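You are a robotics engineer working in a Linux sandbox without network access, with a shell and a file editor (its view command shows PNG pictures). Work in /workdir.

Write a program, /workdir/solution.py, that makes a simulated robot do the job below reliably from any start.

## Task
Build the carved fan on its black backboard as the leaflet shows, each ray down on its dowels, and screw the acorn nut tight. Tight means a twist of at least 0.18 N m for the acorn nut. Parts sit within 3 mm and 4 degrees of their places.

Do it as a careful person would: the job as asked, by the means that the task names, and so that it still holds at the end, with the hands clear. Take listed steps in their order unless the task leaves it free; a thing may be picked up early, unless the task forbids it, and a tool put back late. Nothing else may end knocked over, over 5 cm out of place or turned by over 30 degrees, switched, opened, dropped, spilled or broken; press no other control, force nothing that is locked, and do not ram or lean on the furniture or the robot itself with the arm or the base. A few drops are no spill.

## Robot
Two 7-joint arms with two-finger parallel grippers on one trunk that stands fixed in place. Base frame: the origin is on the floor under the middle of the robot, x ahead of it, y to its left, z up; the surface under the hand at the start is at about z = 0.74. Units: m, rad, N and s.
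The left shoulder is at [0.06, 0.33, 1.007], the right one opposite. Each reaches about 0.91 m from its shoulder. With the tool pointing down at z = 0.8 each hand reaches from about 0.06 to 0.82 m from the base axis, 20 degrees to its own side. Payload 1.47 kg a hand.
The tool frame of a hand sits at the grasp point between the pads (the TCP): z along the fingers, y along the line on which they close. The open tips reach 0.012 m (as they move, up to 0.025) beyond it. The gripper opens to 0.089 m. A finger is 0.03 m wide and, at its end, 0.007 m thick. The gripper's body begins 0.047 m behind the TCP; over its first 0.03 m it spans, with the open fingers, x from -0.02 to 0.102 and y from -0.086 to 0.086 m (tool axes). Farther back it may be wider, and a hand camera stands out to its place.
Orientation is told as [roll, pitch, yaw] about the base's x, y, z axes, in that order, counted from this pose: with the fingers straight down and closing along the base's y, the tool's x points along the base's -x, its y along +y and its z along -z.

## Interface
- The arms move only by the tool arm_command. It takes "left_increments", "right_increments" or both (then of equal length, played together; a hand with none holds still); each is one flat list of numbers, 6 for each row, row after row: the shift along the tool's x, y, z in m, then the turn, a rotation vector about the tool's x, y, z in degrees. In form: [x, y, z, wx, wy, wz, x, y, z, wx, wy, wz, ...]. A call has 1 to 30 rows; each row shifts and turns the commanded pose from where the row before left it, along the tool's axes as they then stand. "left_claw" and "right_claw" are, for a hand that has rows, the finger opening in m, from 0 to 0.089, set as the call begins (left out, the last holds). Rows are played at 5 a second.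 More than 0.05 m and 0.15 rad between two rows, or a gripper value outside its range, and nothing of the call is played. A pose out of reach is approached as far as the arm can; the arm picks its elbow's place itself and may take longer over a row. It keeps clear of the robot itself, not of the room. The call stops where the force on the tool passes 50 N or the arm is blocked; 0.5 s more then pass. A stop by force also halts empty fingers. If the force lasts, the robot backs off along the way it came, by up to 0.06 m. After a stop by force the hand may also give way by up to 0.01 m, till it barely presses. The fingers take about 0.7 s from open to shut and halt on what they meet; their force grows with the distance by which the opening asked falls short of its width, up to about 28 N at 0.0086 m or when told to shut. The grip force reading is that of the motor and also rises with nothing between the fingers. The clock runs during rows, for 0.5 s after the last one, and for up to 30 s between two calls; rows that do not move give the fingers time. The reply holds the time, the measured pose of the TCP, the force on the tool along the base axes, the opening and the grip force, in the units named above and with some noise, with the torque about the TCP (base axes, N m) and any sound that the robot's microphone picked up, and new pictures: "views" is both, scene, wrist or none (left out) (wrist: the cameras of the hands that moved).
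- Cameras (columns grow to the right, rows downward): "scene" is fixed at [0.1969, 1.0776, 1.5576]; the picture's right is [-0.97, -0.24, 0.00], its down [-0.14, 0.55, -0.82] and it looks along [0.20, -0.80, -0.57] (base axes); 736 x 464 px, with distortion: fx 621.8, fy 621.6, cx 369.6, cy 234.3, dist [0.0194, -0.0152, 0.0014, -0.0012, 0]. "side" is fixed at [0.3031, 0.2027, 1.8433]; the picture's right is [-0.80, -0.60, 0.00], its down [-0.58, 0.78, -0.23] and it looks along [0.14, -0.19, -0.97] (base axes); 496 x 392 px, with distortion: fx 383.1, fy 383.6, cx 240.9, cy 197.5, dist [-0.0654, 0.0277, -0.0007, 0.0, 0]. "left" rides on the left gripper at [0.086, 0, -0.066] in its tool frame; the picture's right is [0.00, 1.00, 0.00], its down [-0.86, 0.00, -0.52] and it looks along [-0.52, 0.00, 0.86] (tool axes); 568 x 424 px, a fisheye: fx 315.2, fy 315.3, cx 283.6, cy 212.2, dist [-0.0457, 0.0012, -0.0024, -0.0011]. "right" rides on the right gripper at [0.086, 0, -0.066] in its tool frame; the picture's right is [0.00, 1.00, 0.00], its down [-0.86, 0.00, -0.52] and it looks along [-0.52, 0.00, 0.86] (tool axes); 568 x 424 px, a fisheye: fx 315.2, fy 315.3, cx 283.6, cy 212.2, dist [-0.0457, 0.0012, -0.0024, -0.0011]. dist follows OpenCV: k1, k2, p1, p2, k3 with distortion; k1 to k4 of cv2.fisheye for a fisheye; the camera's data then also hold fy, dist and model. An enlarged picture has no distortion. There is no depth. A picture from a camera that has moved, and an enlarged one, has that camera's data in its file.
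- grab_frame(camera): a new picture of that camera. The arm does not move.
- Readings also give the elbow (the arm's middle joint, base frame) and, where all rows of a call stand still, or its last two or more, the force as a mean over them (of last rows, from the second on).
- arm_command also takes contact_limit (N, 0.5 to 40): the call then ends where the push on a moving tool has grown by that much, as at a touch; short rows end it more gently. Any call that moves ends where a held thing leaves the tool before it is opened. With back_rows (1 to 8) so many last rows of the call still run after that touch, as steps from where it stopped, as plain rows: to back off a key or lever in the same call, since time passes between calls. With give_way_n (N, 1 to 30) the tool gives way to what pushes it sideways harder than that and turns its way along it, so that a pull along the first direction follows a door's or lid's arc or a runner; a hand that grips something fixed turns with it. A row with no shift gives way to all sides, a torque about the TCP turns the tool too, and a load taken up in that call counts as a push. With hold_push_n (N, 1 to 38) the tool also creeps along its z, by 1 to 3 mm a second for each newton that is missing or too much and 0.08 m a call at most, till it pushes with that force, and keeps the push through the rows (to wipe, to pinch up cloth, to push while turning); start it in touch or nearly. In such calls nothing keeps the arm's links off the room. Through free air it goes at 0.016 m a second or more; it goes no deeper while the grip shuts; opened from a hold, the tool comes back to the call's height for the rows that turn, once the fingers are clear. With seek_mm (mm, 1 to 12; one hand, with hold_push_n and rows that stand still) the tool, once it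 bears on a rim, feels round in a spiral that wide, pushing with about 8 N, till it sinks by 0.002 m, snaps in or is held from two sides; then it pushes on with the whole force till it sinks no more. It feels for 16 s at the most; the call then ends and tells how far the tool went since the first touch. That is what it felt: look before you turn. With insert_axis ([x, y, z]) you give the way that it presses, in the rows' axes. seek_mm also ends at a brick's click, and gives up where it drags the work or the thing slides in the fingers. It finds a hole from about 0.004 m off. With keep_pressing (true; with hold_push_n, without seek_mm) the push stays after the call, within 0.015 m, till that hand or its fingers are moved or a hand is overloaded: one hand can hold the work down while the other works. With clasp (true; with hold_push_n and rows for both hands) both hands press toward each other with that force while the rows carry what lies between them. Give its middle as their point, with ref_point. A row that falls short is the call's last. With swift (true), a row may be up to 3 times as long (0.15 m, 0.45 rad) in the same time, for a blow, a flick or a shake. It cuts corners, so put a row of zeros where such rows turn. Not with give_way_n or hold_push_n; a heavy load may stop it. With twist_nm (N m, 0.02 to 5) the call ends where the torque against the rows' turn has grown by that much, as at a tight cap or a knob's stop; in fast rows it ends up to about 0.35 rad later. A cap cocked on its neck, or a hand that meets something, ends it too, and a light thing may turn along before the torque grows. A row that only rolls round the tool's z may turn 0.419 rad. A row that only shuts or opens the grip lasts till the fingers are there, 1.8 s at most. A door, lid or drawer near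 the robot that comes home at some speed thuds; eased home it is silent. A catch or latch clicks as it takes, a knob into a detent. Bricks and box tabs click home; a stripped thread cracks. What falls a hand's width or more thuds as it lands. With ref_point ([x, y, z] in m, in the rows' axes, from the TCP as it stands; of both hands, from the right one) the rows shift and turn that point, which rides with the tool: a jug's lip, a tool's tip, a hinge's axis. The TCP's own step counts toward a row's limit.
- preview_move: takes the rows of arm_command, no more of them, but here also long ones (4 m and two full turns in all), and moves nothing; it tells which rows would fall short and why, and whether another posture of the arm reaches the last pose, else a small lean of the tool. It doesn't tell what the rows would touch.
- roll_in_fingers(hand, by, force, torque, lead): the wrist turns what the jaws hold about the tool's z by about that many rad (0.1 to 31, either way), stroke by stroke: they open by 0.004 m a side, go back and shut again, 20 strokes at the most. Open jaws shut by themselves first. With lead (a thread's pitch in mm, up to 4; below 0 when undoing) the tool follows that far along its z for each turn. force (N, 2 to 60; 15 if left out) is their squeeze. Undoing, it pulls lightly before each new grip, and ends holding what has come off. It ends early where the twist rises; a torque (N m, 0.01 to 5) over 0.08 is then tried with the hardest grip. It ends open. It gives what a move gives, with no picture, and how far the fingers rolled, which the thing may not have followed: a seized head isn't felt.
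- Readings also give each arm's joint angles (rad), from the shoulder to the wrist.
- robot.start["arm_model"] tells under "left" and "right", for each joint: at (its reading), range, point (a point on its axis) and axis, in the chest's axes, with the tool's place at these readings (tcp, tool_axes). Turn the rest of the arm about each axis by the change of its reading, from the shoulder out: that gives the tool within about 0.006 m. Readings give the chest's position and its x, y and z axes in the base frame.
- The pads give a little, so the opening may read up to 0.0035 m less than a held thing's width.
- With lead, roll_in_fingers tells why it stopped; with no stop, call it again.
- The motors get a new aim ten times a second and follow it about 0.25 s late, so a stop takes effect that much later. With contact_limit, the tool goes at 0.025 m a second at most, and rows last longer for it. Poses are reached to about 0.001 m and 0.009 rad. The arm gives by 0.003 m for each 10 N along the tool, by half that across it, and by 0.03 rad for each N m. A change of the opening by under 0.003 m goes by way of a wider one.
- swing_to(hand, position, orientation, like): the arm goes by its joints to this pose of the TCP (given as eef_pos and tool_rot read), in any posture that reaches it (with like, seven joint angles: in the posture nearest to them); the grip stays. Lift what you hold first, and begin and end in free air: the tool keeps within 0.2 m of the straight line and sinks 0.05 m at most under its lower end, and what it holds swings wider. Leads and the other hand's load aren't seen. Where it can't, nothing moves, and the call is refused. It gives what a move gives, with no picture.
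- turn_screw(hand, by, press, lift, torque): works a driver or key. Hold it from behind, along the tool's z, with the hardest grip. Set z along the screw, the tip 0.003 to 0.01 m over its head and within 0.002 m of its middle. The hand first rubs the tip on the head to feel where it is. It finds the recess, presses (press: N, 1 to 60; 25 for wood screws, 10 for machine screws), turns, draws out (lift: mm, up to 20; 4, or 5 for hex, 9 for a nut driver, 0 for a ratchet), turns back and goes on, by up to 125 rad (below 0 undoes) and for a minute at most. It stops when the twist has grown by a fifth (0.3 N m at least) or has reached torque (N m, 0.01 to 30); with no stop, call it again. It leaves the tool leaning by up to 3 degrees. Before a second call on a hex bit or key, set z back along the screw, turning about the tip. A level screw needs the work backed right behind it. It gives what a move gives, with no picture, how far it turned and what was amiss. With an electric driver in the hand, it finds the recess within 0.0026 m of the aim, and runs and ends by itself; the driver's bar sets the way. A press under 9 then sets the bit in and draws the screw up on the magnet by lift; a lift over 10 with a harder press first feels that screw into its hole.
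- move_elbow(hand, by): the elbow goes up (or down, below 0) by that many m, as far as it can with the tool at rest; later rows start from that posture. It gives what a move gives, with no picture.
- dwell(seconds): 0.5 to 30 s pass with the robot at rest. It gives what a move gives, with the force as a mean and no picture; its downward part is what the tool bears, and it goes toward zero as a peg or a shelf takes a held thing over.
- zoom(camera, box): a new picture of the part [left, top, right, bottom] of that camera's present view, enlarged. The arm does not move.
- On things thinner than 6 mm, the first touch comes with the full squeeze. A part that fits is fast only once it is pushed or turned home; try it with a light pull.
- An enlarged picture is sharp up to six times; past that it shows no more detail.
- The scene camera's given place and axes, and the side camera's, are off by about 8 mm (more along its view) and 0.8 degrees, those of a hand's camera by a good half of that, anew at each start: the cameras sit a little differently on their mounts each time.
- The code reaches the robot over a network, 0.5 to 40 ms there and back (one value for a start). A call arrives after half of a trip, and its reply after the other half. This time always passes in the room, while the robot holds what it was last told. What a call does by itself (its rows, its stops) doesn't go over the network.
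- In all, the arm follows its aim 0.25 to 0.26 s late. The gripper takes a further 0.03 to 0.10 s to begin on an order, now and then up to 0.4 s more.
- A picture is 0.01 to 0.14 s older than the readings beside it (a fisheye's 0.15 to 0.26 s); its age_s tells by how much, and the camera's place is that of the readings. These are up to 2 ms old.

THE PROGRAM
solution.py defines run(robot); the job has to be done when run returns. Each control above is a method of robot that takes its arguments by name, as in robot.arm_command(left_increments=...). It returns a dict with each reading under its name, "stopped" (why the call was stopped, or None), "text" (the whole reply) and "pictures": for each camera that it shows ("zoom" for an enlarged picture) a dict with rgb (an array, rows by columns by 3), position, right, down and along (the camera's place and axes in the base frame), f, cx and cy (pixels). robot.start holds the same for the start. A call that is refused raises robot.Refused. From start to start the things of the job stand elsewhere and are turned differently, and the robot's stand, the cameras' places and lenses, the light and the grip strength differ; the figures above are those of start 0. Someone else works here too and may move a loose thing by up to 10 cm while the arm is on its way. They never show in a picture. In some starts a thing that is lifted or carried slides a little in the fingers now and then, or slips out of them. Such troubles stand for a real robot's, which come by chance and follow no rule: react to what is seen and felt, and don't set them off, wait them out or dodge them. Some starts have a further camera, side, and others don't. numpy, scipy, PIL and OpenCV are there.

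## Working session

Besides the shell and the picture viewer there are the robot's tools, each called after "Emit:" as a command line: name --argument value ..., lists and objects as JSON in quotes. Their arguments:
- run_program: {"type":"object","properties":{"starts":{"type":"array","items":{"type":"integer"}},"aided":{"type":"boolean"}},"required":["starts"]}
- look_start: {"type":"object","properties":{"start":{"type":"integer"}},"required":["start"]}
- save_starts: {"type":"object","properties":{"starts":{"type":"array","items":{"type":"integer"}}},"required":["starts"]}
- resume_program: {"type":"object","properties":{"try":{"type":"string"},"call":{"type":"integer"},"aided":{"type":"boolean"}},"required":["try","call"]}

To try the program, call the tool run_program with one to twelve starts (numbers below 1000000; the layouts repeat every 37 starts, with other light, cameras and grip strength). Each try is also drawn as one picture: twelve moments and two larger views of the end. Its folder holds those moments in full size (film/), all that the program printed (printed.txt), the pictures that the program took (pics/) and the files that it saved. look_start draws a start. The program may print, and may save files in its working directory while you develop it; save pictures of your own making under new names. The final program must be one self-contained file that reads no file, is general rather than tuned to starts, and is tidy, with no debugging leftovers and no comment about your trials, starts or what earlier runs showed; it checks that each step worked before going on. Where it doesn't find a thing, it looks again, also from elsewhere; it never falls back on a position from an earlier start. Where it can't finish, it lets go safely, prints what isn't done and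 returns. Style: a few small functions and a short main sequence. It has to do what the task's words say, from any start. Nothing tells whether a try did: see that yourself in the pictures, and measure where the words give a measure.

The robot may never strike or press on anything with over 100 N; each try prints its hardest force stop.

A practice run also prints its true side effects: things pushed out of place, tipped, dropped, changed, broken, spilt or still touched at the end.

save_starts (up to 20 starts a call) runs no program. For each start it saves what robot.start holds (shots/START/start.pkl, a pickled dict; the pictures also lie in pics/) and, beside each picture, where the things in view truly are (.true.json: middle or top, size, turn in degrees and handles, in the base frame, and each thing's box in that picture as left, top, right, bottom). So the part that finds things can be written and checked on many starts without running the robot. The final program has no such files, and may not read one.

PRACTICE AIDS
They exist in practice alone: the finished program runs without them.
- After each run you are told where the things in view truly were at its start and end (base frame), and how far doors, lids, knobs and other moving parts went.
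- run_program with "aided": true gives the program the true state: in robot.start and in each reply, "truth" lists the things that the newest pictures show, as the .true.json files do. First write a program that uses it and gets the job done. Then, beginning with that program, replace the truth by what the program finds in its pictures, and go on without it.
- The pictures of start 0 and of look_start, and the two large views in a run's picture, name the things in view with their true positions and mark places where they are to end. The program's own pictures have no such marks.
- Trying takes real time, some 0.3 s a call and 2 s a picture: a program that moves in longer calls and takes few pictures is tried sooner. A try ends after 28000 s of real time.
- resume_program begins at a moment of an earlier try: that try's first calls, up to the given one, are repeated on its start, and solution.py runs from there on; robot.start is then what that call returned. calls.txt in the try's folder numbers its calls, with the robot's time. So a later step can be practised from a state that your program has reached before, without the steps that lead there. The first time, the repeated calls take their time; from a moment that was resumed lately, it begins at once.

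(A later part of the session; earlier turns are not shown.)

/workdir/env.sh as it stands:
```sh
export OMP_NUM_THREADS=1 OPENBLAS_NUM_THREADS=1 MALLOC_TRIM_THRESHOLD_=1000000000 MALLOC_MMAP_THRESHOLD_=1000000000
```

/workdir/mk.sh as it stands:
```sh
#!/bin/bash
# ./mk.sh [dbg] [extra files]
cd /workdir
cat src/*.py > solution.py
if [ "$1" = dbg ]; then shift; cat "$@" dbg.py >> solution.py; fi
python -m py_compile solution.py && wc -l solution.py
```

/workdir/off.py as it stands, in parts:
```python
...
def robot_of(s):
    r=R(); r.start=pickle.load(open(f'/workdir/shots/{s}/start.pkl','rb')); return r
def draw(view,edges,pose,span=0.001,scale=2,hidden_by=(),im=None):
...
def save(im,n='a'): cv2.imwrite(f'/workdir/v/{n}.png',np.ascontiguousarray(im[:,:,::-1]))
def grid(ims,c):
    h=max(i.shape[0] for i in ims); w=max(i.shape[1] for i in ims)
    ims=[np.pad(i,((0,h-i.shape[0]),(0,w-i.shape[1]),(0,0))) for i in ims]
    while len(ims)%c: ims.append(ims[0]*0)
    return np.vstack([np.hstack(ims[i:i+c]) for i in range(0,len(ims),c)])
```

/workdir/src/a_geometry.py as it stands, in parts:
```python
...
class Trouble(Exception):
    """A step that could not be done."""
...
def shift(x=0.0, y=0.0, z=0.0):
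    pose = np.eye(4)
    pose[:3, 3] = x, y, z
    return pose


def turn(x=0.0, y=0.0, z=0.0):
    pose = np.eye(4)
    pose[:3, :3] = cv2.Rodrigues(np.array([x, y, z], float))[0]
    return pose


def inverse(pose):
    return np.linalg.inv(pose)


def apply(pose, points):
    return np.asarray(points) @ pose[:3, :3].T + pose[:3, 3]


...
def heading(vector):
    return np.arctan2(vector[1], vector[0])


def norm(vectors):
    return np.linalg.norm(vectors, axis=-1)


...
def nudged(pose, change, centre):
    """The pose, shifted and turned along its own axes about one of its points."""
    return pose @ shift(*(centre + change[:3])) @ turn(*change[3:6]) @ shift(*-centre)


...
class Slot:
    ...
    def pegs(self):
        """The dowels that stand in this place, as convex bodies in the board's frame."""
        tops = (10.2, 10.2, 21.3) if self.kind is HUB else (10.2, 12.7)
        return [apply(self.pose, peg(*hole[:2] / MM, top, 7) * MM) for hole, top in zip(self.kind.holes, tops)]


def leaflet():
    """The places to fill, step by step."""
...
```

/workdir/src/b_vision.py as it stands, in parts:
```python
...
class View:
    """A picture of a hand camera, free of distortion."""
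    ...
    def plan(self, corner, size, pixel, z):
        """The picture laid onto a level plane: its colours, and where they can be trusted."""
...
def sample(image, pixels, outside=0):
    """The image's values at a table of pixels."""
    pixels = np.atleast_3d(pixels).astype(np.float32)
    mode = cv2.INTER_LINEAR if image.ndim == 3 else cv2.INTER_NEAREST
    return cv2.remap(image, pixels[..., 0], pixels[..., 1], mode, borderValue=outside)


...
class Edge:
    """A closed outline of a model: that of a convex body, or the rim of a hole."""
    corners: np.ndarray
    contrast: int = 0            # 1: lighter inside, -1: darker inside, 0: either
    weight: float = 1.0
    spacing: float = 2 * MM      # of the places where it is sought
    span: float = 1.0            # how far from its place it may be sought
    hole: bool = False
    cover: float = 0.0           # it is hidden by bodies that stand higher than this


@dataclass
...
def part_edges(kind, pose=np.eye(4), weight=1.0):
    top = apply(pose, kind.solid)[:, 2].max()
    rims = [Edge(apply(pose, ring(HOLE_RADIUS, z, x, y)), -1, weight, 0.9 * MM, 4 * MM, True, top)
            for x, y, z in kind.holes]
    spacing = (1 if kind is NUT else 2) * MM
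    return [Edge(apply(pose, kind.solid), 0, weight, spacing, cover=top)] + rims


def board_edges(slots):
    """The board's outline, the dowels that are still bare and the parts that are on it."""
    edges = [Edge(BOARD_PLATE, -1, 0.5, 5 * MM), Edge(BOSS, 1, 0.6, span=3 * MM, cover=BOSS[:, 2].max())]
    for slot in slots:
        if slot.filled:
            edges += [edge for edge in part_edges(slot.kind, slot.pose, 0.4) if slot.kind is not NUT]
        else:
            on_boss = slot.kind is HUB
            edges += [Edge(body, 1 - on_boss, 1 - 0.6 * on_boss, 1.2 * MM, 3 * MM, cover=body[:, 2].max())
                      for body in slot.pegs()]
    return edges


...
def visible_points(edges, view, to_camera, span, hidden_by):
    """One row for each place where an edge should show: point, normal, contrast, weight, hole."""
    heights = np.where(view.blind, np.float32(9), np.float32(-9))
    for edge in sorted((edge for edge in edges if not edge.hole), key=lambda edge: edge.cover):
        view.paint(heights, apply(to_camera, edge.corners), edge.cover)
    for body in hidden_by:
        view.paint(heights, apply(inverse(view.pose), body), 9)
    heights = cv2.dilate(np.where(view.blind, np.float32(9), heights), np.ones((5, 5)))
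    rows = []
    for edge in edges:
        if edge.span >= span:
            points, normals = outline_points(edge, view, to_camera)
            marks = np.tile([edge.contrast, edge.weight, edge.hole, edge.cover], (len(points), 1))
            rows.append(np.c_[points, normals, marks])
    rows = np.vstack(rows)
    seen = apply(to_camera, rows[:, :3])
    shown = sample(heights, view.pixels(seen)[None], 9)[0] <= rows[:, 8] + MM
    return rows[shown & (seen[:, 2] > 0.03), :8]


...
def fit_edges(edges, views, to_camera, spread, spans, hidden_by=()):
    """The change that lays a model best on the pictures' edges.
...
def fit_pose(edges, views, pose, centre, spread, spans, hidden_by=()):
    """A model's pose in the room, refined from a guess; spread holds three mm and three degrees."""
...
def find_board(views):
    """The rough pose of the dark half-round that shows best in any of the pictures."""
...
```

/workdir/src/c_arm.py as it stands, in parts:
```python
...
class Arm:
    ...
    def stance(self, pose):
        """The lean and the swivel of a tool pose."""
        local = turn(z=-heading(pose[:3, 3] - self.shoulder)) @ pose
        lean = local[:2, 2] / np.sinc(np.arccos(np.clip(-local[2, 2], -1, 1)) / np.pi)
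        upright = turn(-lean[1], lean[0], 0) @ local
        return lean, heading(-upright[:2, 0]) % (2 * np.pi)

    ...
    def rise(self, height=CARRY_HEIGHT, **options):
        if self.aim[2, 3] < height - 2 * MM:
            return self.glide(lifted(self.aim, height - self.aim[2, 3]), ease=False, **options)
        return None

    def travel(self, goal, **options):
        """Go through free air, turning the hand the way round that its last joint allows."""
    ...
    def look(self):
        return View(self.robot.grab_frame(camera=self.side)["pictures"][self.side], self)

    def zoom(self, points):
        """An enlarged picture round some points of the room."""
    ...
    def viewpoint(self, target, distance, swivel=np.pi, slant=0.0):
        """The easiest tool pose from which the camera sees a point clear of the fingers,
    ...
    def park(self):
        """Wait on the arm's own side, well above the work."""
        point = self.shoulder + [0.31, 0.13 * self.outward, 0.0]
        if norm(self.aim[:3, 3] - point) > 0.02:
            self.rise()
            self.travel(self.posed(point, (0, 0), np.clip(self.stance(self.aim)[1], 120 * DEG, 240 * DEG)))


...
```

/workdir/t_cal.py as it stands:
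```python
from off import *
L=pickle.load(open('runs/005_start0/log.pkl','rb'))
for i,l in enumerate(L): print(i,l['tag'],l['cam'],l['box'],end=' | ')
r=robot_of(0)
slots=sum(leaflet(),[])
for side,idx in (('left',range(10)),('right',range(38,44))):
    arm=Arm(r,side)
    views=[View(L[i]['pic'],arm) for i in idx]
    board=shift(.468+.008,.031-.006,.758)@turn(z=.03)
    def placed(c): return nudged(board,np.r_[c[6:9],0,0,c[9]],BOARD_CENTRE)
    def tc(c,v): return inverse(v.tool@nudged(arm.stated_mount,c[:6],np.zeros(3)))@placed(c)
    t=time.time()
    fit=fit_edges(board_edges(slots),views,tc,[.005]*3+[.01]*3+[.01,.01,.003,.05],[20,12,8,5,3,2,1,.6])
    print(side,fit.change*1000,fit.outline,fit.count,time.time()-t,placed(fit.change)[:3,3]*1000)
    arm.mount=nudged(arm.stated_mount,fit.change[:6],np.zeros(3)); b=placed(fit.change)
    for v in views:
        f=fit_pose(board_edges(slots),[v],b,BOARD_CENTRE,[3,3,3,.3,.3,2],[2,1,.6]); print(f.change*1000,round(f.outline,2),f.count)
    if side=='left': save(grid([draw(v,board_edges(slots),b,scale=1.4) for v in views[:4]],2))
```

View /workdir/v/a.png

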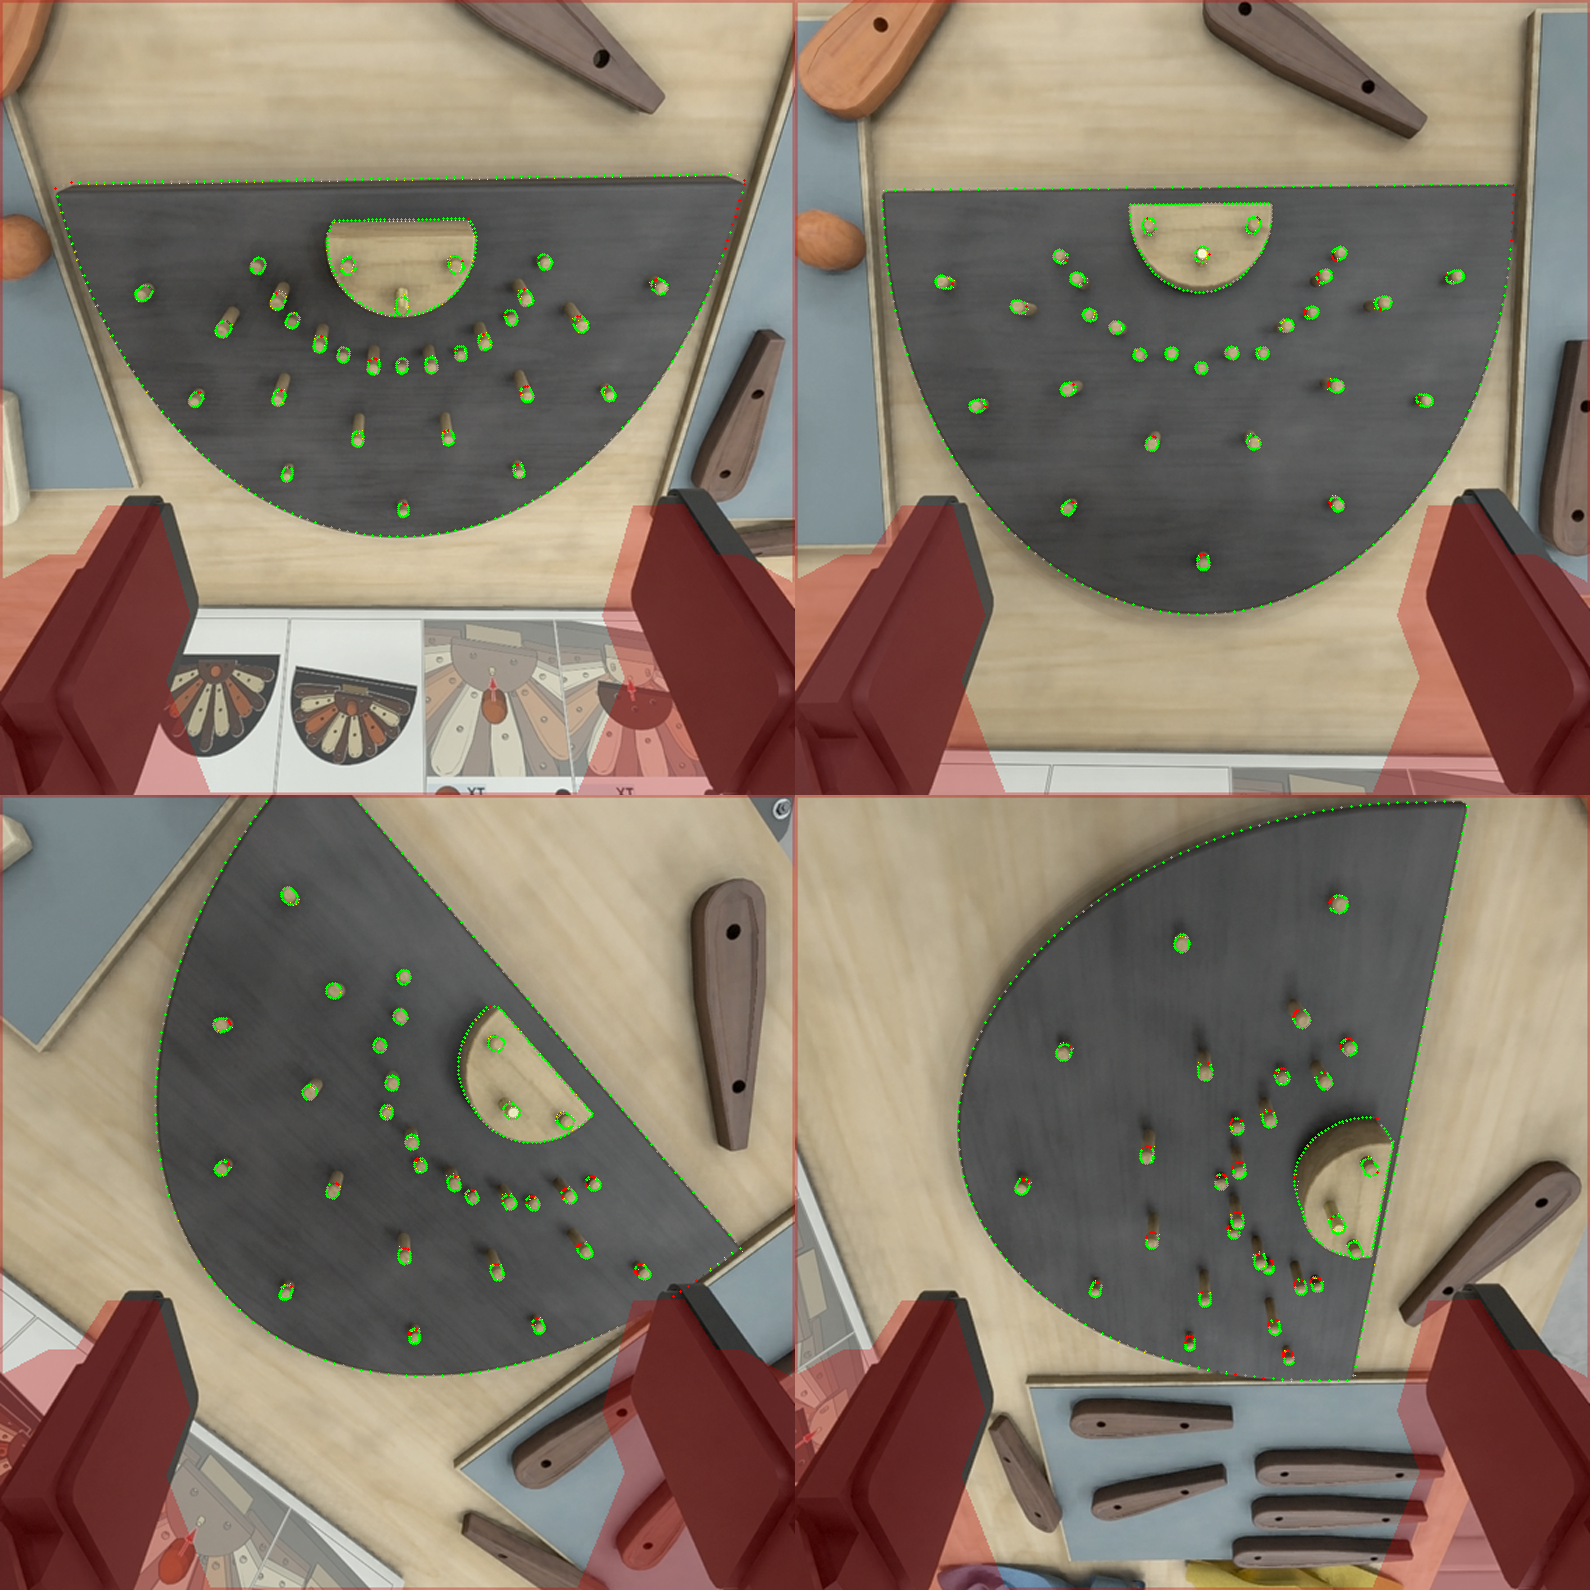

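```bash
cd /workdir; . env.sh
python - <<'E'
import re
s=open('src/b_vision.py').read()
s=s.replace('''    cover: float = 0.0           # it is hidden by bodies that stand higher than this
''','''    cover: float = 0.0           # it is hidden by bodies that stand higher than this
    floor: float = -1.0          # below this height the body goes on and shows no edge
''')
s=s.replace('''            edges += [Edge(body, 1 - on_boss, 1 - 0.6 * on_boss, 1.2 * MM, 3 * MM, cover=body[:, 2].max())
                      for body in slot.pegs()]''','''            edges += [Edge(body, 1 - on_boss, 1 - 0.6 * on_boss, 1.2 * MM, 3 * MM,
                           cover=body[:, 2].max(), floor=body[:, 2].min() + MM) for body in slot.pegs()]''')
s=s.replace("rows.append(np.c_[points, normals, marks])","rows.append(np.c_[points, normals, marks][points[:, 2] > edge.floor])")
open('src/b_vision.py','w').write(s)
E
python t_cal.py | tail -18
cat > t_part.py <<'E'
from off import *
L=pickle.load(open('runs/005_start0/log.pkl','rb'))
r=robot_of(0)
arms={s:Arm(r,s) for s in('left','right')}
arms['left'].mount=nudged(arms['left'].stated_mount,np.array([-3.62,4.56,1.42,-1.39,4.36,9.83])*MM,np.zeros(3))
arms['right'].mount=nudged(arms['right'].stated_mount,np.array([-5.37,1.2,8.11,3.6,-8.12,.91])*MM,np.zeros(3))
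C=[(12,SHORTEST,.583,.227,.756,0),(14,LONG,.437,.288,.756,0),(16,LONGEST,.444,.41,.756,0),(18,SHORT,.384,.089,.747,-122),(28,SHORT_LIME,.604,-.214,.756,-23),(30,CHERRY,.478,-.317,.756,-101),(32,LONG_LIME,.536,-.469,.747,25),(34,HUB,.598,-.322,.7555,0),(36,NUT,.473,-.155,.765,0)]
ims=[]
for i,k,x,y,z,a in C:
    vs=[View(L[j]['pic'],arms[L[j]['cam']]) for j in(i,i+1)]
    p=shift(x,y,z)@turn(z=a*DEG)@shift(*-k.centre)
    for use in (vs,vs[:1],vs[1:]):
        t=time.time();f=fit_pose(part_edges(k),use,p,k.centre,[5,5,5,10,10,5],[6,4,2.5,1.5,1,.6])
        print(k.name,f.change*np.r_[[1000]*3,[1/DEG]*3],'%.2f %.2f'%(f.outline,f.holes),f.count,'%.2f'%(time.time()-t))
        if use is vs: ims+=[draw(v,part_edges(k),f.pose,scale=1) for v in vs]
save(grid([ims[i] for i in (0,1,7,8,9,11,14,15,17)],3))
E
python t_part.py
```

```text
0 board left [113.60000000000002, 42.19999999999999, 453.6, 382.2] | 1 board left [113.60000000000002, 42.19999999999999, 453.6, 382.2] | 2 board left [113.60000000000002, 42.19999999999999, 453.6, 382.2] | 3 board left [113.60000000000002, 42.19999999999999, 453.6, 382.2] | 4 board left [113.60000000000002, 42.19999999999999, 453.6, 382.2] | 5 board left [113.60000000000002, 42.19999999999999, 453.6, 382.2] | 6 board left [113.60000000000002, 42.19999999999999, 453.6, 382.2] | 7 board left [113.60000000000002, 42.19999999999999, 453.6, 382.2] | 8 board left [113.60000000000002, 42.19999999999999, 453.6, 382.2] | 9 board left [113.60000000000002, 42.19999999999999, 453.6, 382.2] | 10 boss left [183.60000000000002, 112.19999999999999, 383.6, 312.2] | 11 boss left [183.60000000000002, 112.19999999999999, 383.6, 312.2] | 12 ray left [148.60000000000002, 77.19999999999999, 418.6, 347.2] | 13 ray left [148.60000000000002, 77.19999999999999, 418.6, 347.2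] | 14 ray left [148.60000000000002, 77.19999999999999, 418.6, 347.2] | 15 ray left [148.60000000000002, 77.19999999999999, 418.6, 347.2] | 16 ray left [148.60000000000002, 77.19999999999999, 418.6, 347.2] | 17 ray left [148.60000000000002, 77.19999999999999, 418.6, 347.2] | 18 ray left [148.60000000000002, 77.19999999999999, 418.6, 347.2] | 19 ray left [148.60000000000002, 77.19999999999999, 418.6, 347.2] | 20 fingers left None | 21 fingers left None | 22 fingers left None | 23 fingers left None | 24 fingers left None | 25 fingers left None | 26 fingers left None | 27 fingers left None | 28 ray right [163.60000000000002, 92.19999999999999, 403.6, 332.2] | 29 ray right [163.60000000000002, 92.19999999999999, 403.6, 332.2] | 30 ray right [163.60000000000002, 92.19999999999999, 403.6, 332.2] | 31 ray right [163.60000000000002, 92.19999999999999, 403.6, 332.2] | 32 ray right [163.60000000000002, 92.19999999999999, 403.6, 332.2] | 33 ray right [163.60000000000002, 92.19999999999999, 403.6, 332.2] | 34 ray right [163.60000000000002, 92.19999999999999, 403.6, 332.2] | 35 ray right [163.60000000000002, 92.19999999999999, 403.6, 332.2] | 36 ray right [228.60000000000002, 157.2, 338.6, 267.2] | 37 ray right [228.60000000000002, 157.2, 338.6, 267.2] | 38 board right [113.60000000000002, 42.19999999999999, 453.6, 382.2] | 39 board right [113.60000000000002, 42.19999999999999, 453.6, 382.2] | 40 board right [113.60000000000002, 42.19999999999999, 453.6, 382.2] | 41 board right [113.60000000000002, 42.19999999999999, 453.6, 382.2] | 42 board right [113.60000000000002, 42.19999999999999, 453.6, 382.2] | 43 board right [113.60000000000002, 42.19999999999999, 453.6, 382.2] | left [ -3.6    4.56   1.37  -1.39   4.26  10.8   -7.79   3.83   0.01 -28.94] 0.9186991869918699 5424 1.6868805885314941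 [468.06  30.91 758.01]
[ 0.25 -0.31  0.31  0.89 -1.07  1.84] 0.95 605
[ 0.12  0.11 -0.18  1.92  0.45  0.39] 0.96 567
[-0.2   0.03 -0.42  1.83 -0.32  0.23] 0.95 565
[ 0.13 -0.09 -0.06  1.35 -1.37 -0.89] 0.92 565
[-0.13 -0.08 -0.01 -1.29  1.02  0.05] 0.97 573
[ 0.11  0.17  0.21 -0.71  0.09  0.08] 0.92 541
[-0.05  0.02 -0.01 -0.56 -1.61 -0.13] 0.96 522
[-0.18  0.07 -0.19  1.19  1.36  0.58] 0.83 473
[ 0.17 -0.1   0.21  0.19 -1.54  0.11] 0.95 552
[-0.07  0.09 -0.04  0.3  -1.93  0.14] 0.96 568
right [ -5.23   1.37   8.06   3.86  -8.73   2.65  -7.89   2.72   1.49 -33.87] 0.8547921478060047 2961 0.6791493892669678 [467.99  30.2  759.49]
[-0.06 -0.11 -0.11 -1.04 -1.83 -0.43] 0.94 570
[0.08 0.03 0.14 0.48 0.26 0.21] 0.97 573
[-0.08  0.12  0.11  0.45  1.22  0.05] 0.96 556
[ 0.01 -0.35  0.22  1.04 -0.04 -0.07] 0.97 513
[ 0.1  -0.37 -1.   -0.47  4.23 -0.69] 0.85 481
[-0.21  0.81 -0.81  1.54  1.7   0.32] 0.91 539
shortest walnut ray [-0.1   0.8  -0.03  3.71  0.13  0.1 ] 0.95 0.97 340 0.10
shortest walnut ray [-0.28  0.12 -1.73 -2.28 -0.83  0.18] 1.00 1.00 180 0.03
shortest walnut ray [ 0.06  1.06 -0.43  3.23 -1.   -0.87] 0.85 1.00 156 0.03
long walnut ray [-0.08  1.18 -0.99  3.11 -0.06  0.07] 0.98 0.96 409 0.07
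long walnut ray [-0.11  0.46 -1.43 -3.29 -0.35  0.16] 0.99 1.00 210 0.05
long walnut ray [-0.33  0.35 -1.2  -9.59 -0.24 -1.34] 0.70 0.74 145 0.05
longest walnut ray [-0.    1.   -0.26  2.55 -0.06  0.11] 0.96 0.91 430 0.10
longest walnut ray [-0.18  0.87 -1.34  1.78 -0.09  0.05] 1.00 1.00 226 0.05
longest walnut ray [ 0.01  1.24 -0.47  0.58 -0.47 -0.2 ] 0.98 0.91 215 0.05
short walnut ray [-0.98 -0.95 -1.03 -1.45  0.13  0.11] 0.95 0.98 350 0.09
short walnut ray [-1.18 -0.75 -1.21  0.44 -0.73  0.12] 1.00 0.98 195 0.05
short walnut ray [-0.6  -0.76 -0.68 -1.49  0.36  0.06] 0.81 1.00 145 0.04
short lime ray [ 1.1  -0.58 -0.08 -1.18 -0.07 -0.2 ] 1.00 0.95 332 0.08
short lime ray [ 1.22 -0.47  0.31  0.4   0.07 -0.3 ] 1.00 1.00 170 0.04
short lime ray [ 0.67 -0.13  0.59 -1.17  0.02 -0.19] 1.00 1.00 168 0.03
middle cherry ray [ 0.75  0.08 -0.21 -1.34 -0.44 -0.62] 0.99 0.98 357 0.17
middle cherry ray [ 0.68  0.15 -0.   -1.28 -0.22 -0.56] 1.00 1.00 184 0.04
middle cherry ray [ 0.48 -0.07  0.27  0.14 -0.19 -0.68] 1.00 1.00 177 0.03
long lime ray [-0.44 -0.71  0.29 -1.38 -0.03  0.23] 0.98 1.00 382 0.17
long lime ray [-0.42 -0.51  0.11  0.99 -0.25  0.19] 0.99 1.00 199 0.04
long lime ray [-0.42 -0.81  0.06 -2.68  0.54 -0.11] 0.97 1.00 183 0.04
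hub [ 0.55 -0.24  0.69  0.21  0.43 -0.01] 0.98 0.92 377 0.08
hub [ 0.71 -0.34  0.86  0.44  0.23 -0.18] 0.99 1.00 205 0.04
hub [ 0.22 -0.31  0.38 -0.3   0.22  0.  ] 0.99 1.00 186 0.04
acorn nut [ 0.75 -0.89  0.78  7.44  1.29 -2.37] 1.00 1.00 184 0.07
acorn nut [ 0.74 -0.79  2.11 -0.22 -0.29  0.05] 1.00 1.00 86 0.04
acorn nut [ 0.53  0.56  2.38  4.69  0.44 -0.88] 1.00 1.00 98 0.04
```

View /workdir/v/a.png

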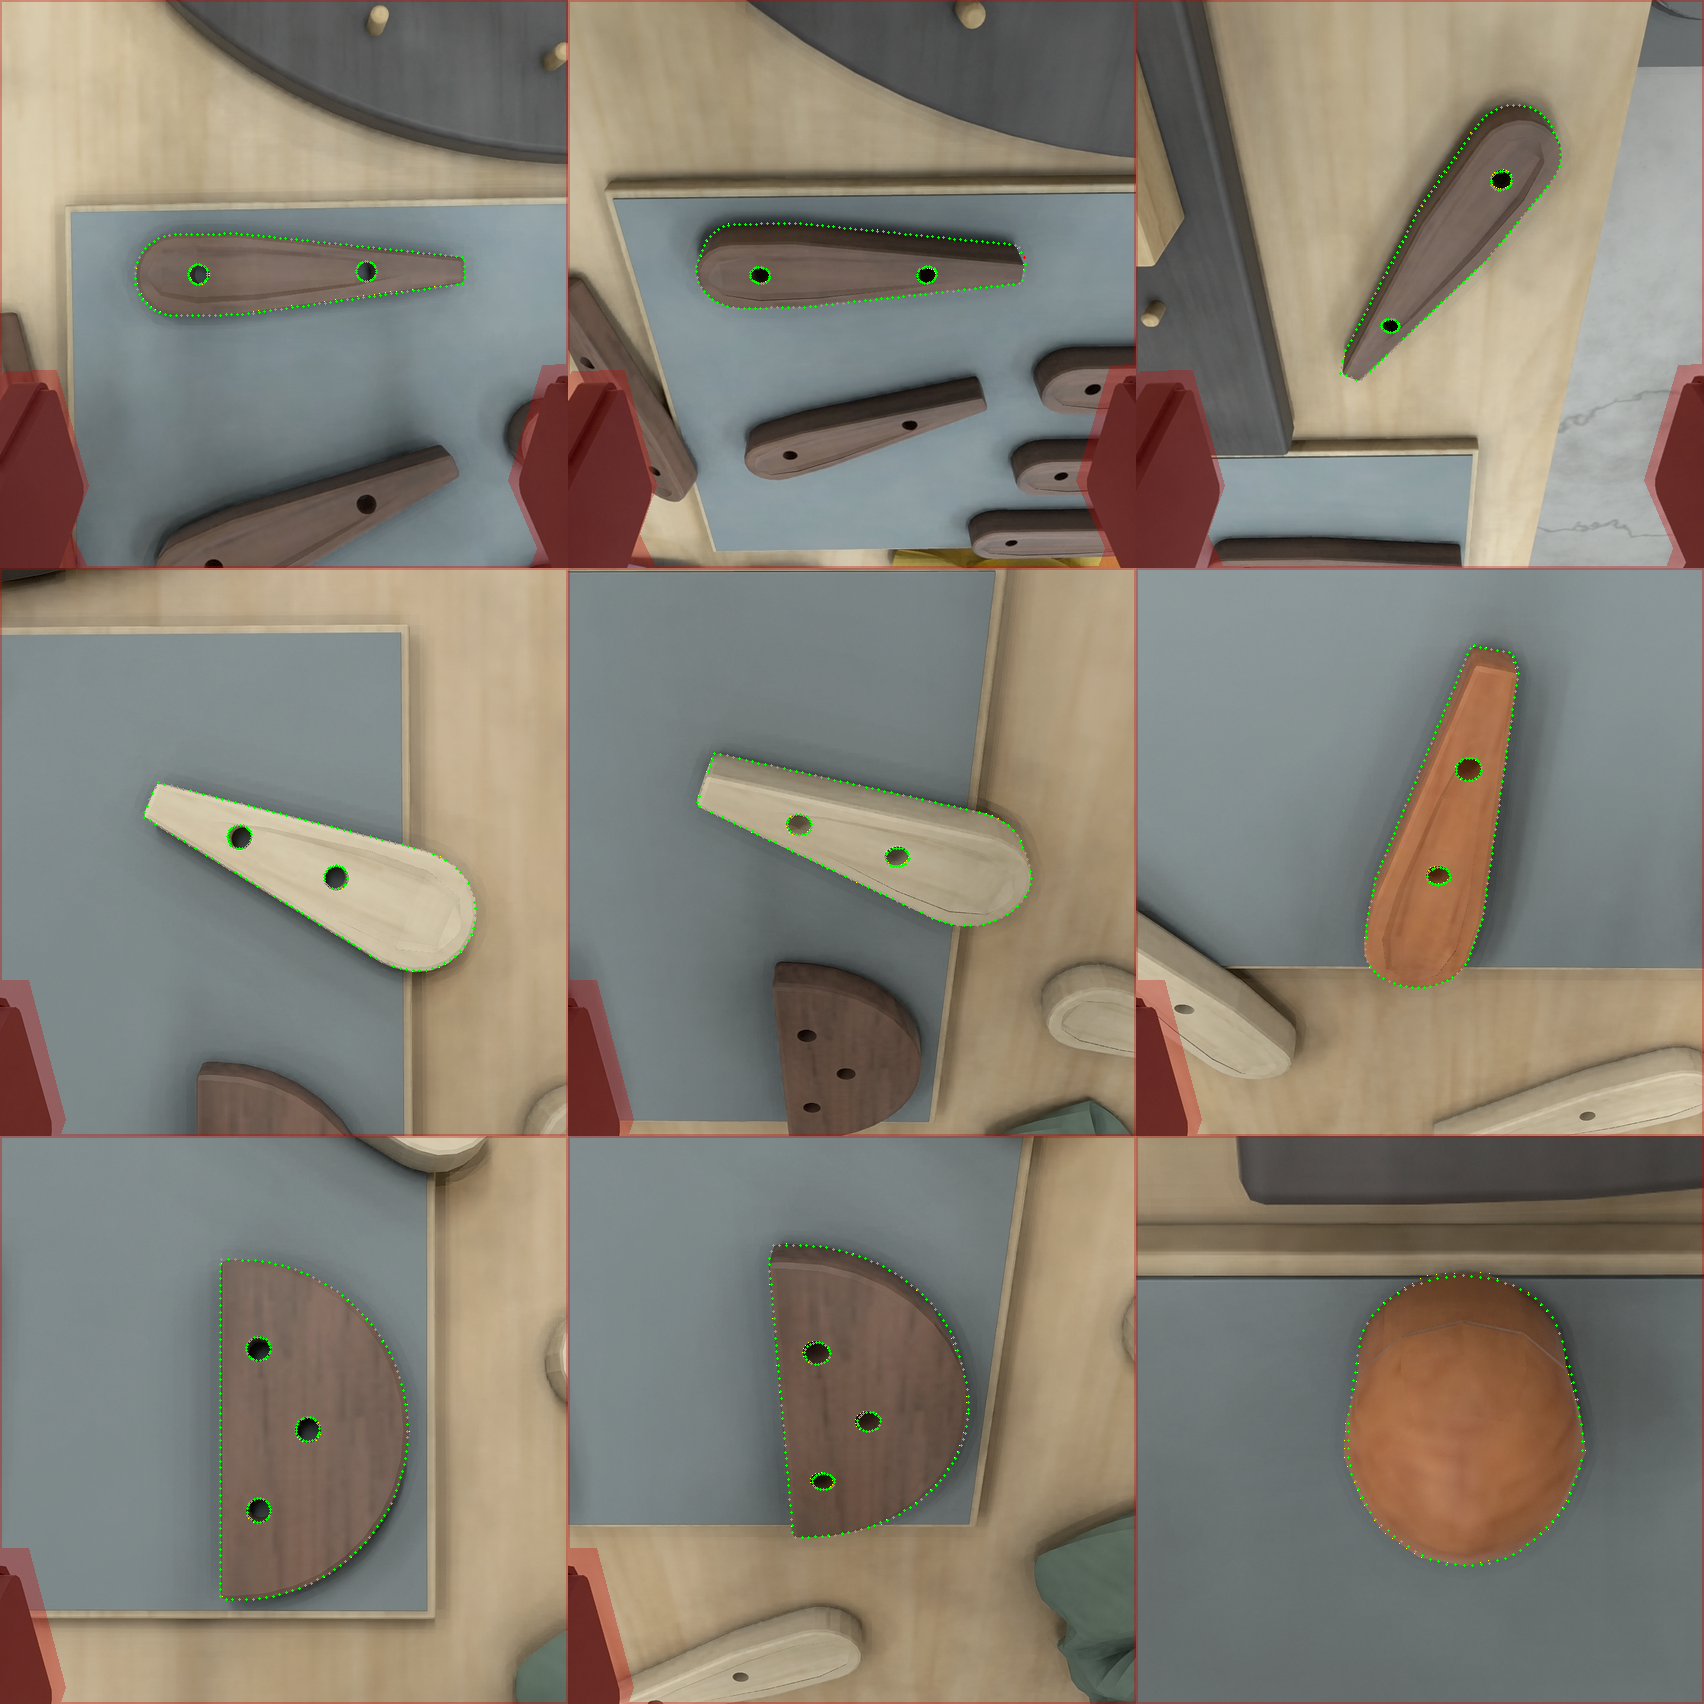

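```bash
cd /workdir; . env.sh
cat > src/b_vision2.py <<'E'
@dataclass(eq=False)
class Part:
    kind: Kind
    pose: np.ndarray
    merit: float = 0.0           # how well it was seen

    @property
    def place(self):
        return apply(self.pose, self.kind.centre)

    @property
    def body(self):
        return apply(self.pose, self.kind.solid)


def peaks(image, least, apart):
    """Columns and rows of an image's local maxima, the highest first."""
    rows, columns = np.nonzero((image > least) & (image == cv2.dilate(image, np.ones((apart, apart)))))
    return np.c_[columns, rows][np.argsort(-image[rows, columns])]


def plate_guesses(rgb, seen):
    """Kinds and poses (in the plan's own frame) that pairs of dark round spots suggest."""
    light = cv2.GaussianBlur(np.log(rgb.mean(2) + 20), None, 2.0)
    xx, xy, yy = (cv2.Sobel(light, -1, 2 - order, order) for order in range(3))
    spots = peaks((xx + yy - np.hypot(xx - yy, 2 * xy)) * seen, 0.05, 7)[:150] * MM
    colours, guesses = np.log(cv2.blur(rgb, (3, 3)) + 10), []
    for kind in PLATES:
        first, second = kind.holes[:2]
        rim = cv2.convexHull(kind.solid[:, :2].astype(np.float32))[:, 0]
        rim = np.linspace(rim, np.roll(rim, 1, 0), 40).reshape(-1, 2)
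        rim = rim[np.unique(np.round(rim / 0.008), axis=0, return_index=True)[1]]
        inward = kind.holes[:, :2].mean(0) * [0, 1] + np.clip(rim * [1, 0], *np.percentile(rim[:, 0], [25, 75])) * [1, 0] - rim
        inward /= norm(inward)[:, None]
        probes = np.insert(np.array([rim + 4 * MM * inward, rim - 7 * MM * inward]), 2, 0, axis=2)
        distances = norm(spots[:, None] - spots) / norm(second - first)
        for a, b in zip(*np.nonzero(abs(distances - 1) < 0.04 + 1.5 * MM / norm(second - first))):
            pose = (shift(*(spots[a] + spots[b]) / 2) @ turn(z=heading(spots[b] - spots[a]) - heading(second - first))
                    @ shift(*-(first + second) / 2))
            inside, outside = sample(colours, apply(pose, probes)[..., :2] / MM)
            wood = np.median(inside, 0)
            even = (norm(inside - wood) < 0.35).mean() * (wood[0] > wood[2])
            guesses.append((even * np.minimum(norm(outside - wood) / 0.25, 1).mean(), kind, pose))
    return sorted((guess for guess in guesses if guess[0] > 0.45), key=lambda guess: -guess[0])
E
cat > t_det.py <<'E'
from off import *
def truth(s):
    T={}
    for c in ['scene','left','right','side']:
        try: d=json.load(open(f'shots/{s}/pics/000_{c}.true.json'))
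        except: continue
        for t in d['things']: T[(t['name'],tuple(t['centre']))]=t
    return list(T.values())
if __name__=='__main__':
  ims=[]
  for s in map(int,sys.argv[1:]):
    r=robot_of(s)
    for h in('left','right'):
        a=Arm(r,h); v=View(a.lens,a)
        corner=v.pose[:2,3]+[0,-.33]
        rgb,seen=v.plan(corner,(450,660),MM,.758)
        t=time.time(); G=plate_guesses(rgb,seen); print(s,h,len(G),'%.1f'%(time.time()-t))
        im=np.clip(rgb,0,255).astype(np.uint8); im[~seen]//=2
        light = cv2.GaussianBlur(np.log(rgb.mean(2) + 20), None, 2.0)
        xx, xy, yy = (cv2.Sobel(light, -1, 2 - order, order) for order in range(3))
        for p in peaks((xx + yy - np.hypot(xx - yy, 2 * xy)) * seen, 0.05, 7)[:150]: cv2.circle(im,tuple(map(int,p)),5,(255,0,255))
        for sc,k,p in G[:30]:
            cv2.polylines(im,[cv2.convexHull((apply(p,k.solid)[:,:2]/MM).astype(np.int32))],True,(0,255,0) if sc>.7 else (255,0,0))
        ims.append(im)
  save(grid(ims,4))
E
python t_det.py 0 2 11 24
```

```text
0 left 267 0.6
0 right 331 0.3
2 left 290 0.6
2 right 499 0.5
11 left 375 0.4
11 right 216 0.2
24 left 300 0.4
24 right 461 0.4
```

View /workdir/v/a.png

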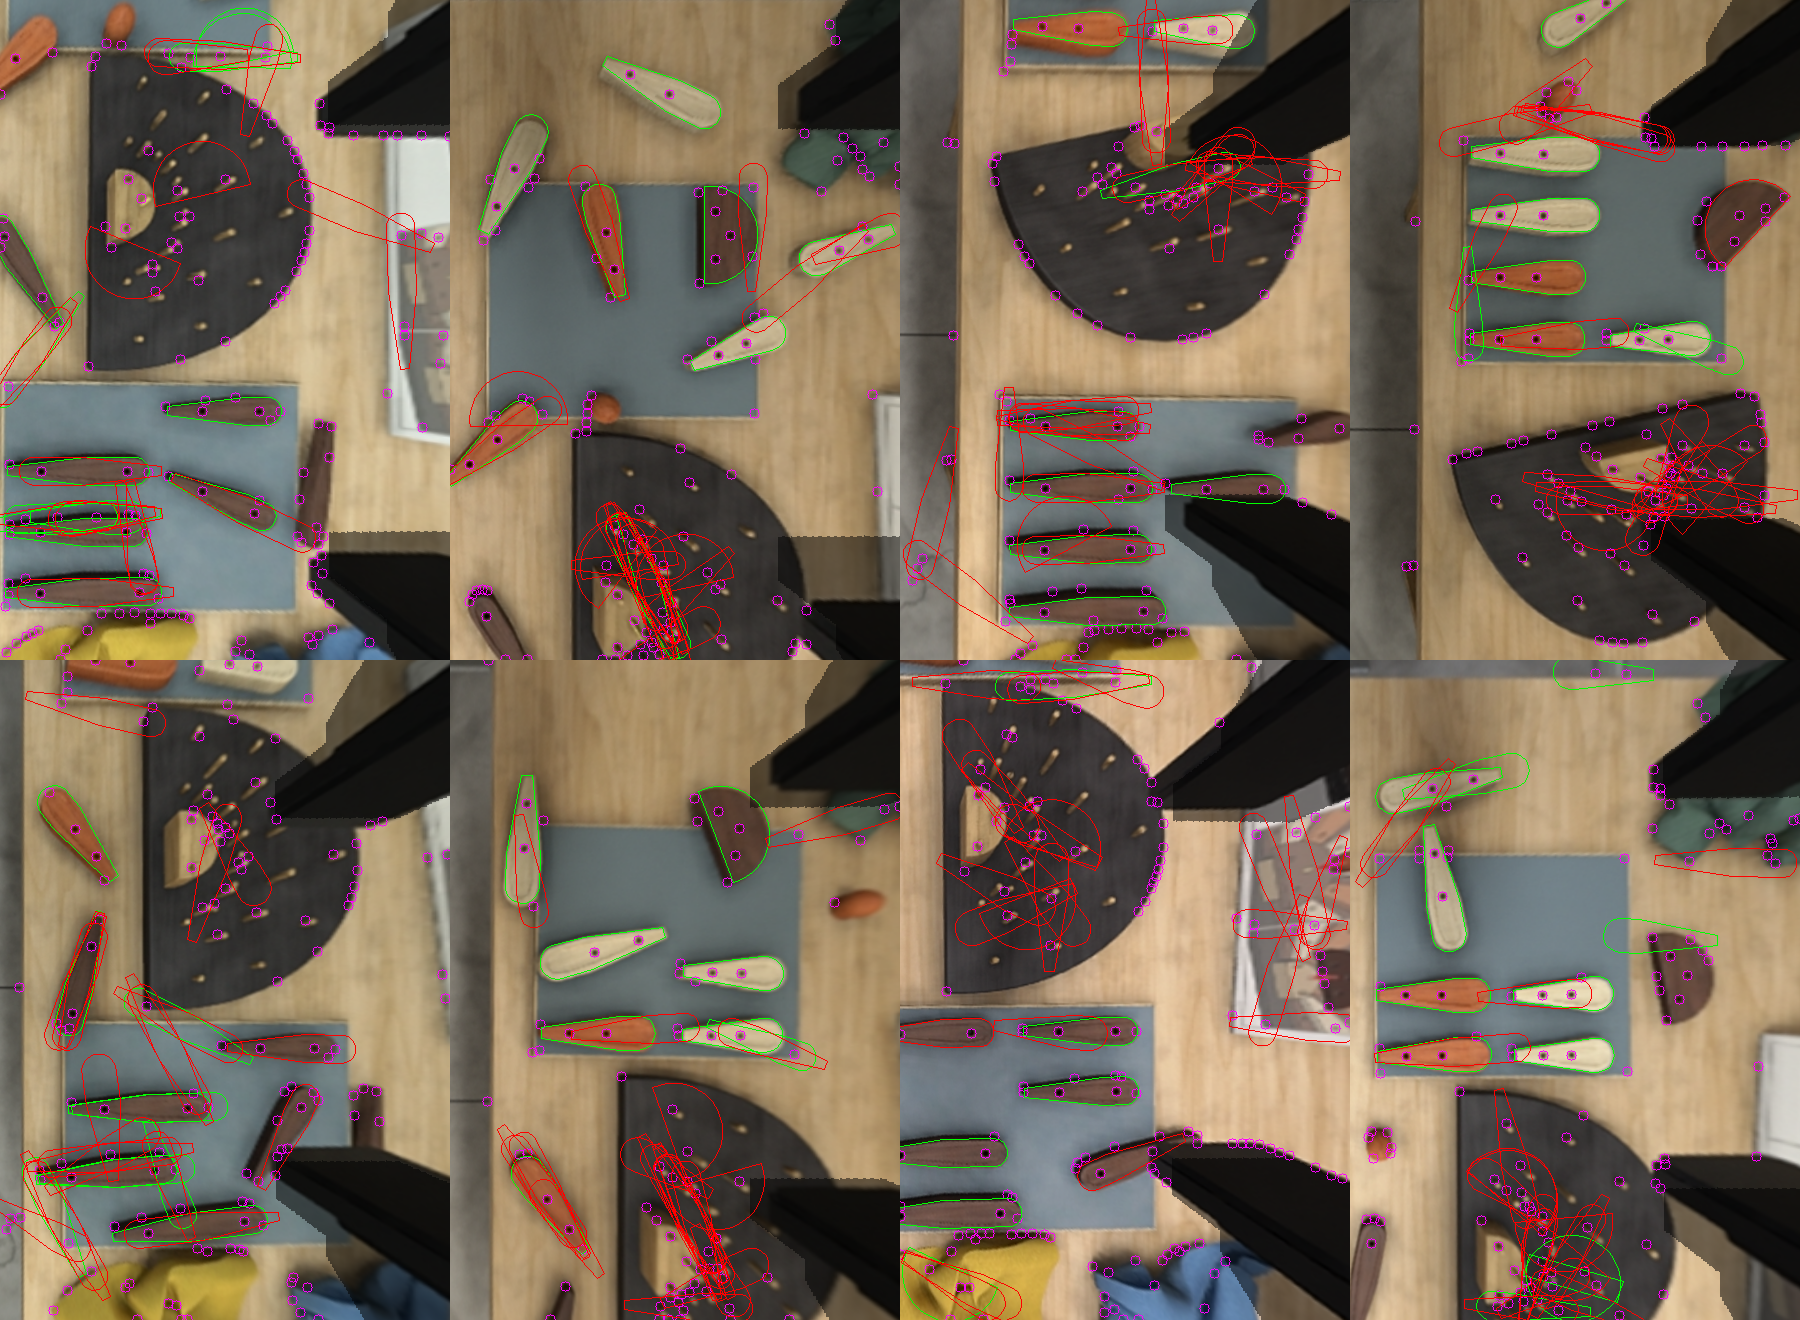

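```bash
cd /workdir; . env.sh
cat > src/b_vision2.py <<'E'
@dataclass(eq=False)
class Part:
    kind: Kind
    pose: np.ndarray
    merit: float = 0.0           # how well it was seen

    @property
    def place(self):
        return apply(self.pose, self.kind.centre)

    @property
    def body(self):
        return apply(self.pose, self.kind.solid)


def peaks(image, least, apart):
    """Where an image has local maxima, the highest first."""
    rows, columns = np.nonzero((image > least) & (image == cv2.dilate(image, np.ones((apart, apart)))))
    return np.c_[columns, rows][np.argsort(-image[rows, columns])]


def plate_guesses(rgb, seen):
    """Rays and hubs that pairs of holes suggest in a plan of 1 mm a pixel, each with its merit."""
    light = cv2.GaussianBlur(np.log(rgb.mean(2) + 20), None, 1.3)
    around = cv2.erode(light, cv2.circle(np.zeros((11, 11), np.uint8), (5, 5), 5, 1))
    spots = np.insert(peaks(cv2.blur(around - light, (3, 3)) * seen, 0.02, 7)[:80] * MM, 2, 0, axis=1)
    colours = np.log(cv2.blur(rgb, (3, 3)) + 10)
    for kind in PLATES:
        first, second = kind.holes[:2] * [1, 1, 0]
        rim = kind.solid[::8] * [1, 1, 0]
        probes = np.linspace(first * 1.1 - second * 0.1, second * 1.1 - first * 0.1, 5)[:, None] * 0.4 + rim * 0.6
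        misfit = abs(norm(spots[:, None] - spots) / norm(second - first) - 1)
        for a, b in zip(*np.nonzero(misfit < 0.04 + 1.5 * MM / norm(second - first))):
            angle = heading(spots[b] - spots[a]) - heading(second - first)
            pose = shift(*(spots[a] + spots[b]) / 2) @ turn(z=angle) @ shift(*-(first + second) / 2)
            inside = sample(colours, apply(pose, probes)[..., :2] / MM).reshape(-1, 3)
            wood = np.median(inside, 0)
            even = (norm(inside - wood) < 0.4).mean()
            if even > 0.7 and wood[0] > wood[2]:
                yield Part(kind, pose, even - 3 * misfit[a, b])


def nut_guesses(rgb, seen):
    """Nuts that round red spots suggest in such a plan."""
    red = cv2.GaussianBlur(np.log((rgb[..., 0] + 5) / (rgb[..., 1] + 5)), None, 2.0)
    inside = cv2.erode(red, cv2.getStructuringElement(cv2.MORPH_ELLIPSE, (15, 15)))
    ring_kernel = cv2.circle(np.zeros((53, 53), np.float32), (26, 26), 25, 1)
    contrast = cv2.blur(inside, (7, 7)) - cv2.filter2D(red, -1, ring_kernel / ring_kernel.sum())
    for x, y in peaks(contrast * seen, 0.15, 21)[:6]:
        yield Part(NUT, shift(x * MM, y * MM), contrast[y, x])


def fit_part(part, views, spread=(6, 6, 5, 10, 6, 8), spans=(6, 4, 2.5, 1.5, 1, 0.6), hidden_by=()):
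    return fit_pose(part_edges(part.kind), views, part.pose, part.kind.centre, spread, spans, hidden_by)


def find_parts(view, middle, kinds):
    """The parts of some kinds that a picture shows round a point of the table."""
    corner = middle[:2] - 0.25
    rgb, seen = view.plan(corner, (500, 500), MM, TABLE + 0.02)
    found = []
    for guess in itertools.chain(plate_guesses(rgb, seen), nut_guesses(rgb, seen)):
        if guess.kind in kinds:
            guess.pose = shift(*corner, TABLE + 0.006) @ guess.pose
            fit = fit_part(guess, [view], spans=(6, 4, 2.5, 1.5, 1))
            if fit.good:
                found.append(Part(guess.kind, fit.pose, fit.outline + fit.holes))
    return found
E
cat > src/d_bench.py <<'E'
# ---------------------------------------------------------------- finding things

class Bench:
    """What is known of the work: the board, its places and the parts that still lie about."""

    def __init__(self, robot):
        self.arms = [Arm(robot, side) for side in ("left", "right")]
        self.steps = leaflet()
        self.slots = [slot for step in self.steps for slot in step]
        self.board, self.parts = None, []

    @property
    def middle(self):
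        return apply(self.board, BOARD_CENTRE)

    def use(self, arm):
        for other in self.arms:
            if other is not arm:
                other.park()

    def nearest_arm(self, point):
        return min(self.arms, key=lambda arm: norm(arm.shoulder - point))

    def watch(self, arm, point, distance, swivel=np.pi, slant=0.0):
        """Bring an arm's camera to bear on a point. Tells whether it can."""
        pose = arm.viewpoint(point, distance, swivel, slant)
        if pose is not None:
            self.use(arm)
            arm.rise()
            arm.travel(pose)
        return pose is not None

    def overviews(self, points, swivel=np.pi):
        """Wide pictures of some points of the table, one after the other."""
        for point in points:
            arm = self.nearest_arm(point)
            if self.watch(arm, point, 0.3, swivel):
                yield point, arm.look()

    def locate_board(self):
        """Find the board roughly: in the first pictures, else from elsewhere."""
        points = [apply(turn(z=angle * DEG), [0.62, 0, TABLE]) for angle in (0, 30, -30, 60, -60)]
        first = [View(arm.lens, arm) for arm in self.arms]
        for views in itertools.chain([first], ([view] for _, view in self.overviews(points))):
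            score, pose = find_board(views)
            if score > 0.45:
                self.board = pose
                return
        raise Trouble("the backboard was not found")

    def calibrate(self, arm):
        """Learn from pictures of the board how the camera really sits on the hand."""
        views = []
        for swivel, slant, distance in ((110, 25, 0.2), (180, 0, 0.24), (180, 40, 0.19), (250, 25, 0.2)):
            if self.watch(arm, self.middle, distance, swivel * DEG, slant * DEG):
                views.append(arm.zoom(apply(self.board, BOARD_PLATE)))
        if len(views) < 3:
            return False
        rough = self.board

        def placed(change):
            return nudged(rough, np.r_[change[6:9], 0, 0, change[9]], BOARD_CENTRE)

        def to_camera(change, view):
            return inverse(view.tool @ nudged(arm.stated_mount, change, np.zeros(3))) @ placed(change)

        fit = fit_edges(board_edges(self.slots), views, to_camera, [0.005] * 3 + [0.008] * 3 + [0.02, 0.02, 0.003, 0.1],
                        (30, 20, 12, 8, 5, 3, 3, 2, 1, 0.6))
        print(arm.side, len(views), np.round(fit.change * 1000, 1), fit.outline, fit.count)
        if fit.good:
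            arm.mount, self.board = nudged(arm.stated_mount, fit.change, np.zeros(3)), placed(fit.change)
        return fit.good


E
cat > x_survey.py <<'E'
def run(robot):
    b=Bench(robot); b.locate_board()
    frame=shift(*b.middle[:2],TABLE)@turn(z=heading(b.middle))
    for arm in list(b.arms):
        ok=b.calibrate(arm)
        frame=shift(*b.middle[:2],TABLE)@turn(z=heading(b.middle))
        if not ok: continue
        pts=[apply(frame,[d,l*arm.outward,0]) for d,l in((-.14,0),(-.13,.25),(-.13,.5),(.08,.5),(.08,.25))]
        for p in pts:
            if b.watch(arm,p,0.3):
                v=arm.look(); print(arm.side,np.round(p,3),'err',np.round((inverse(arm.aim)@arm.pose)[:3,3]*1000,1),np.round(arm.reading[arm.side+'_joint angles'],2),np.round(arm.stance(arm.pose)[1]/DEG))
            else: print(arm.side,'no view',p)
    _pickle.dump(([a.mount for a in b.arms],b.board),open('cal.pkl','wb'))
E
./mk.sh dbg x_survey.py
```

```text
790 solution.py
```

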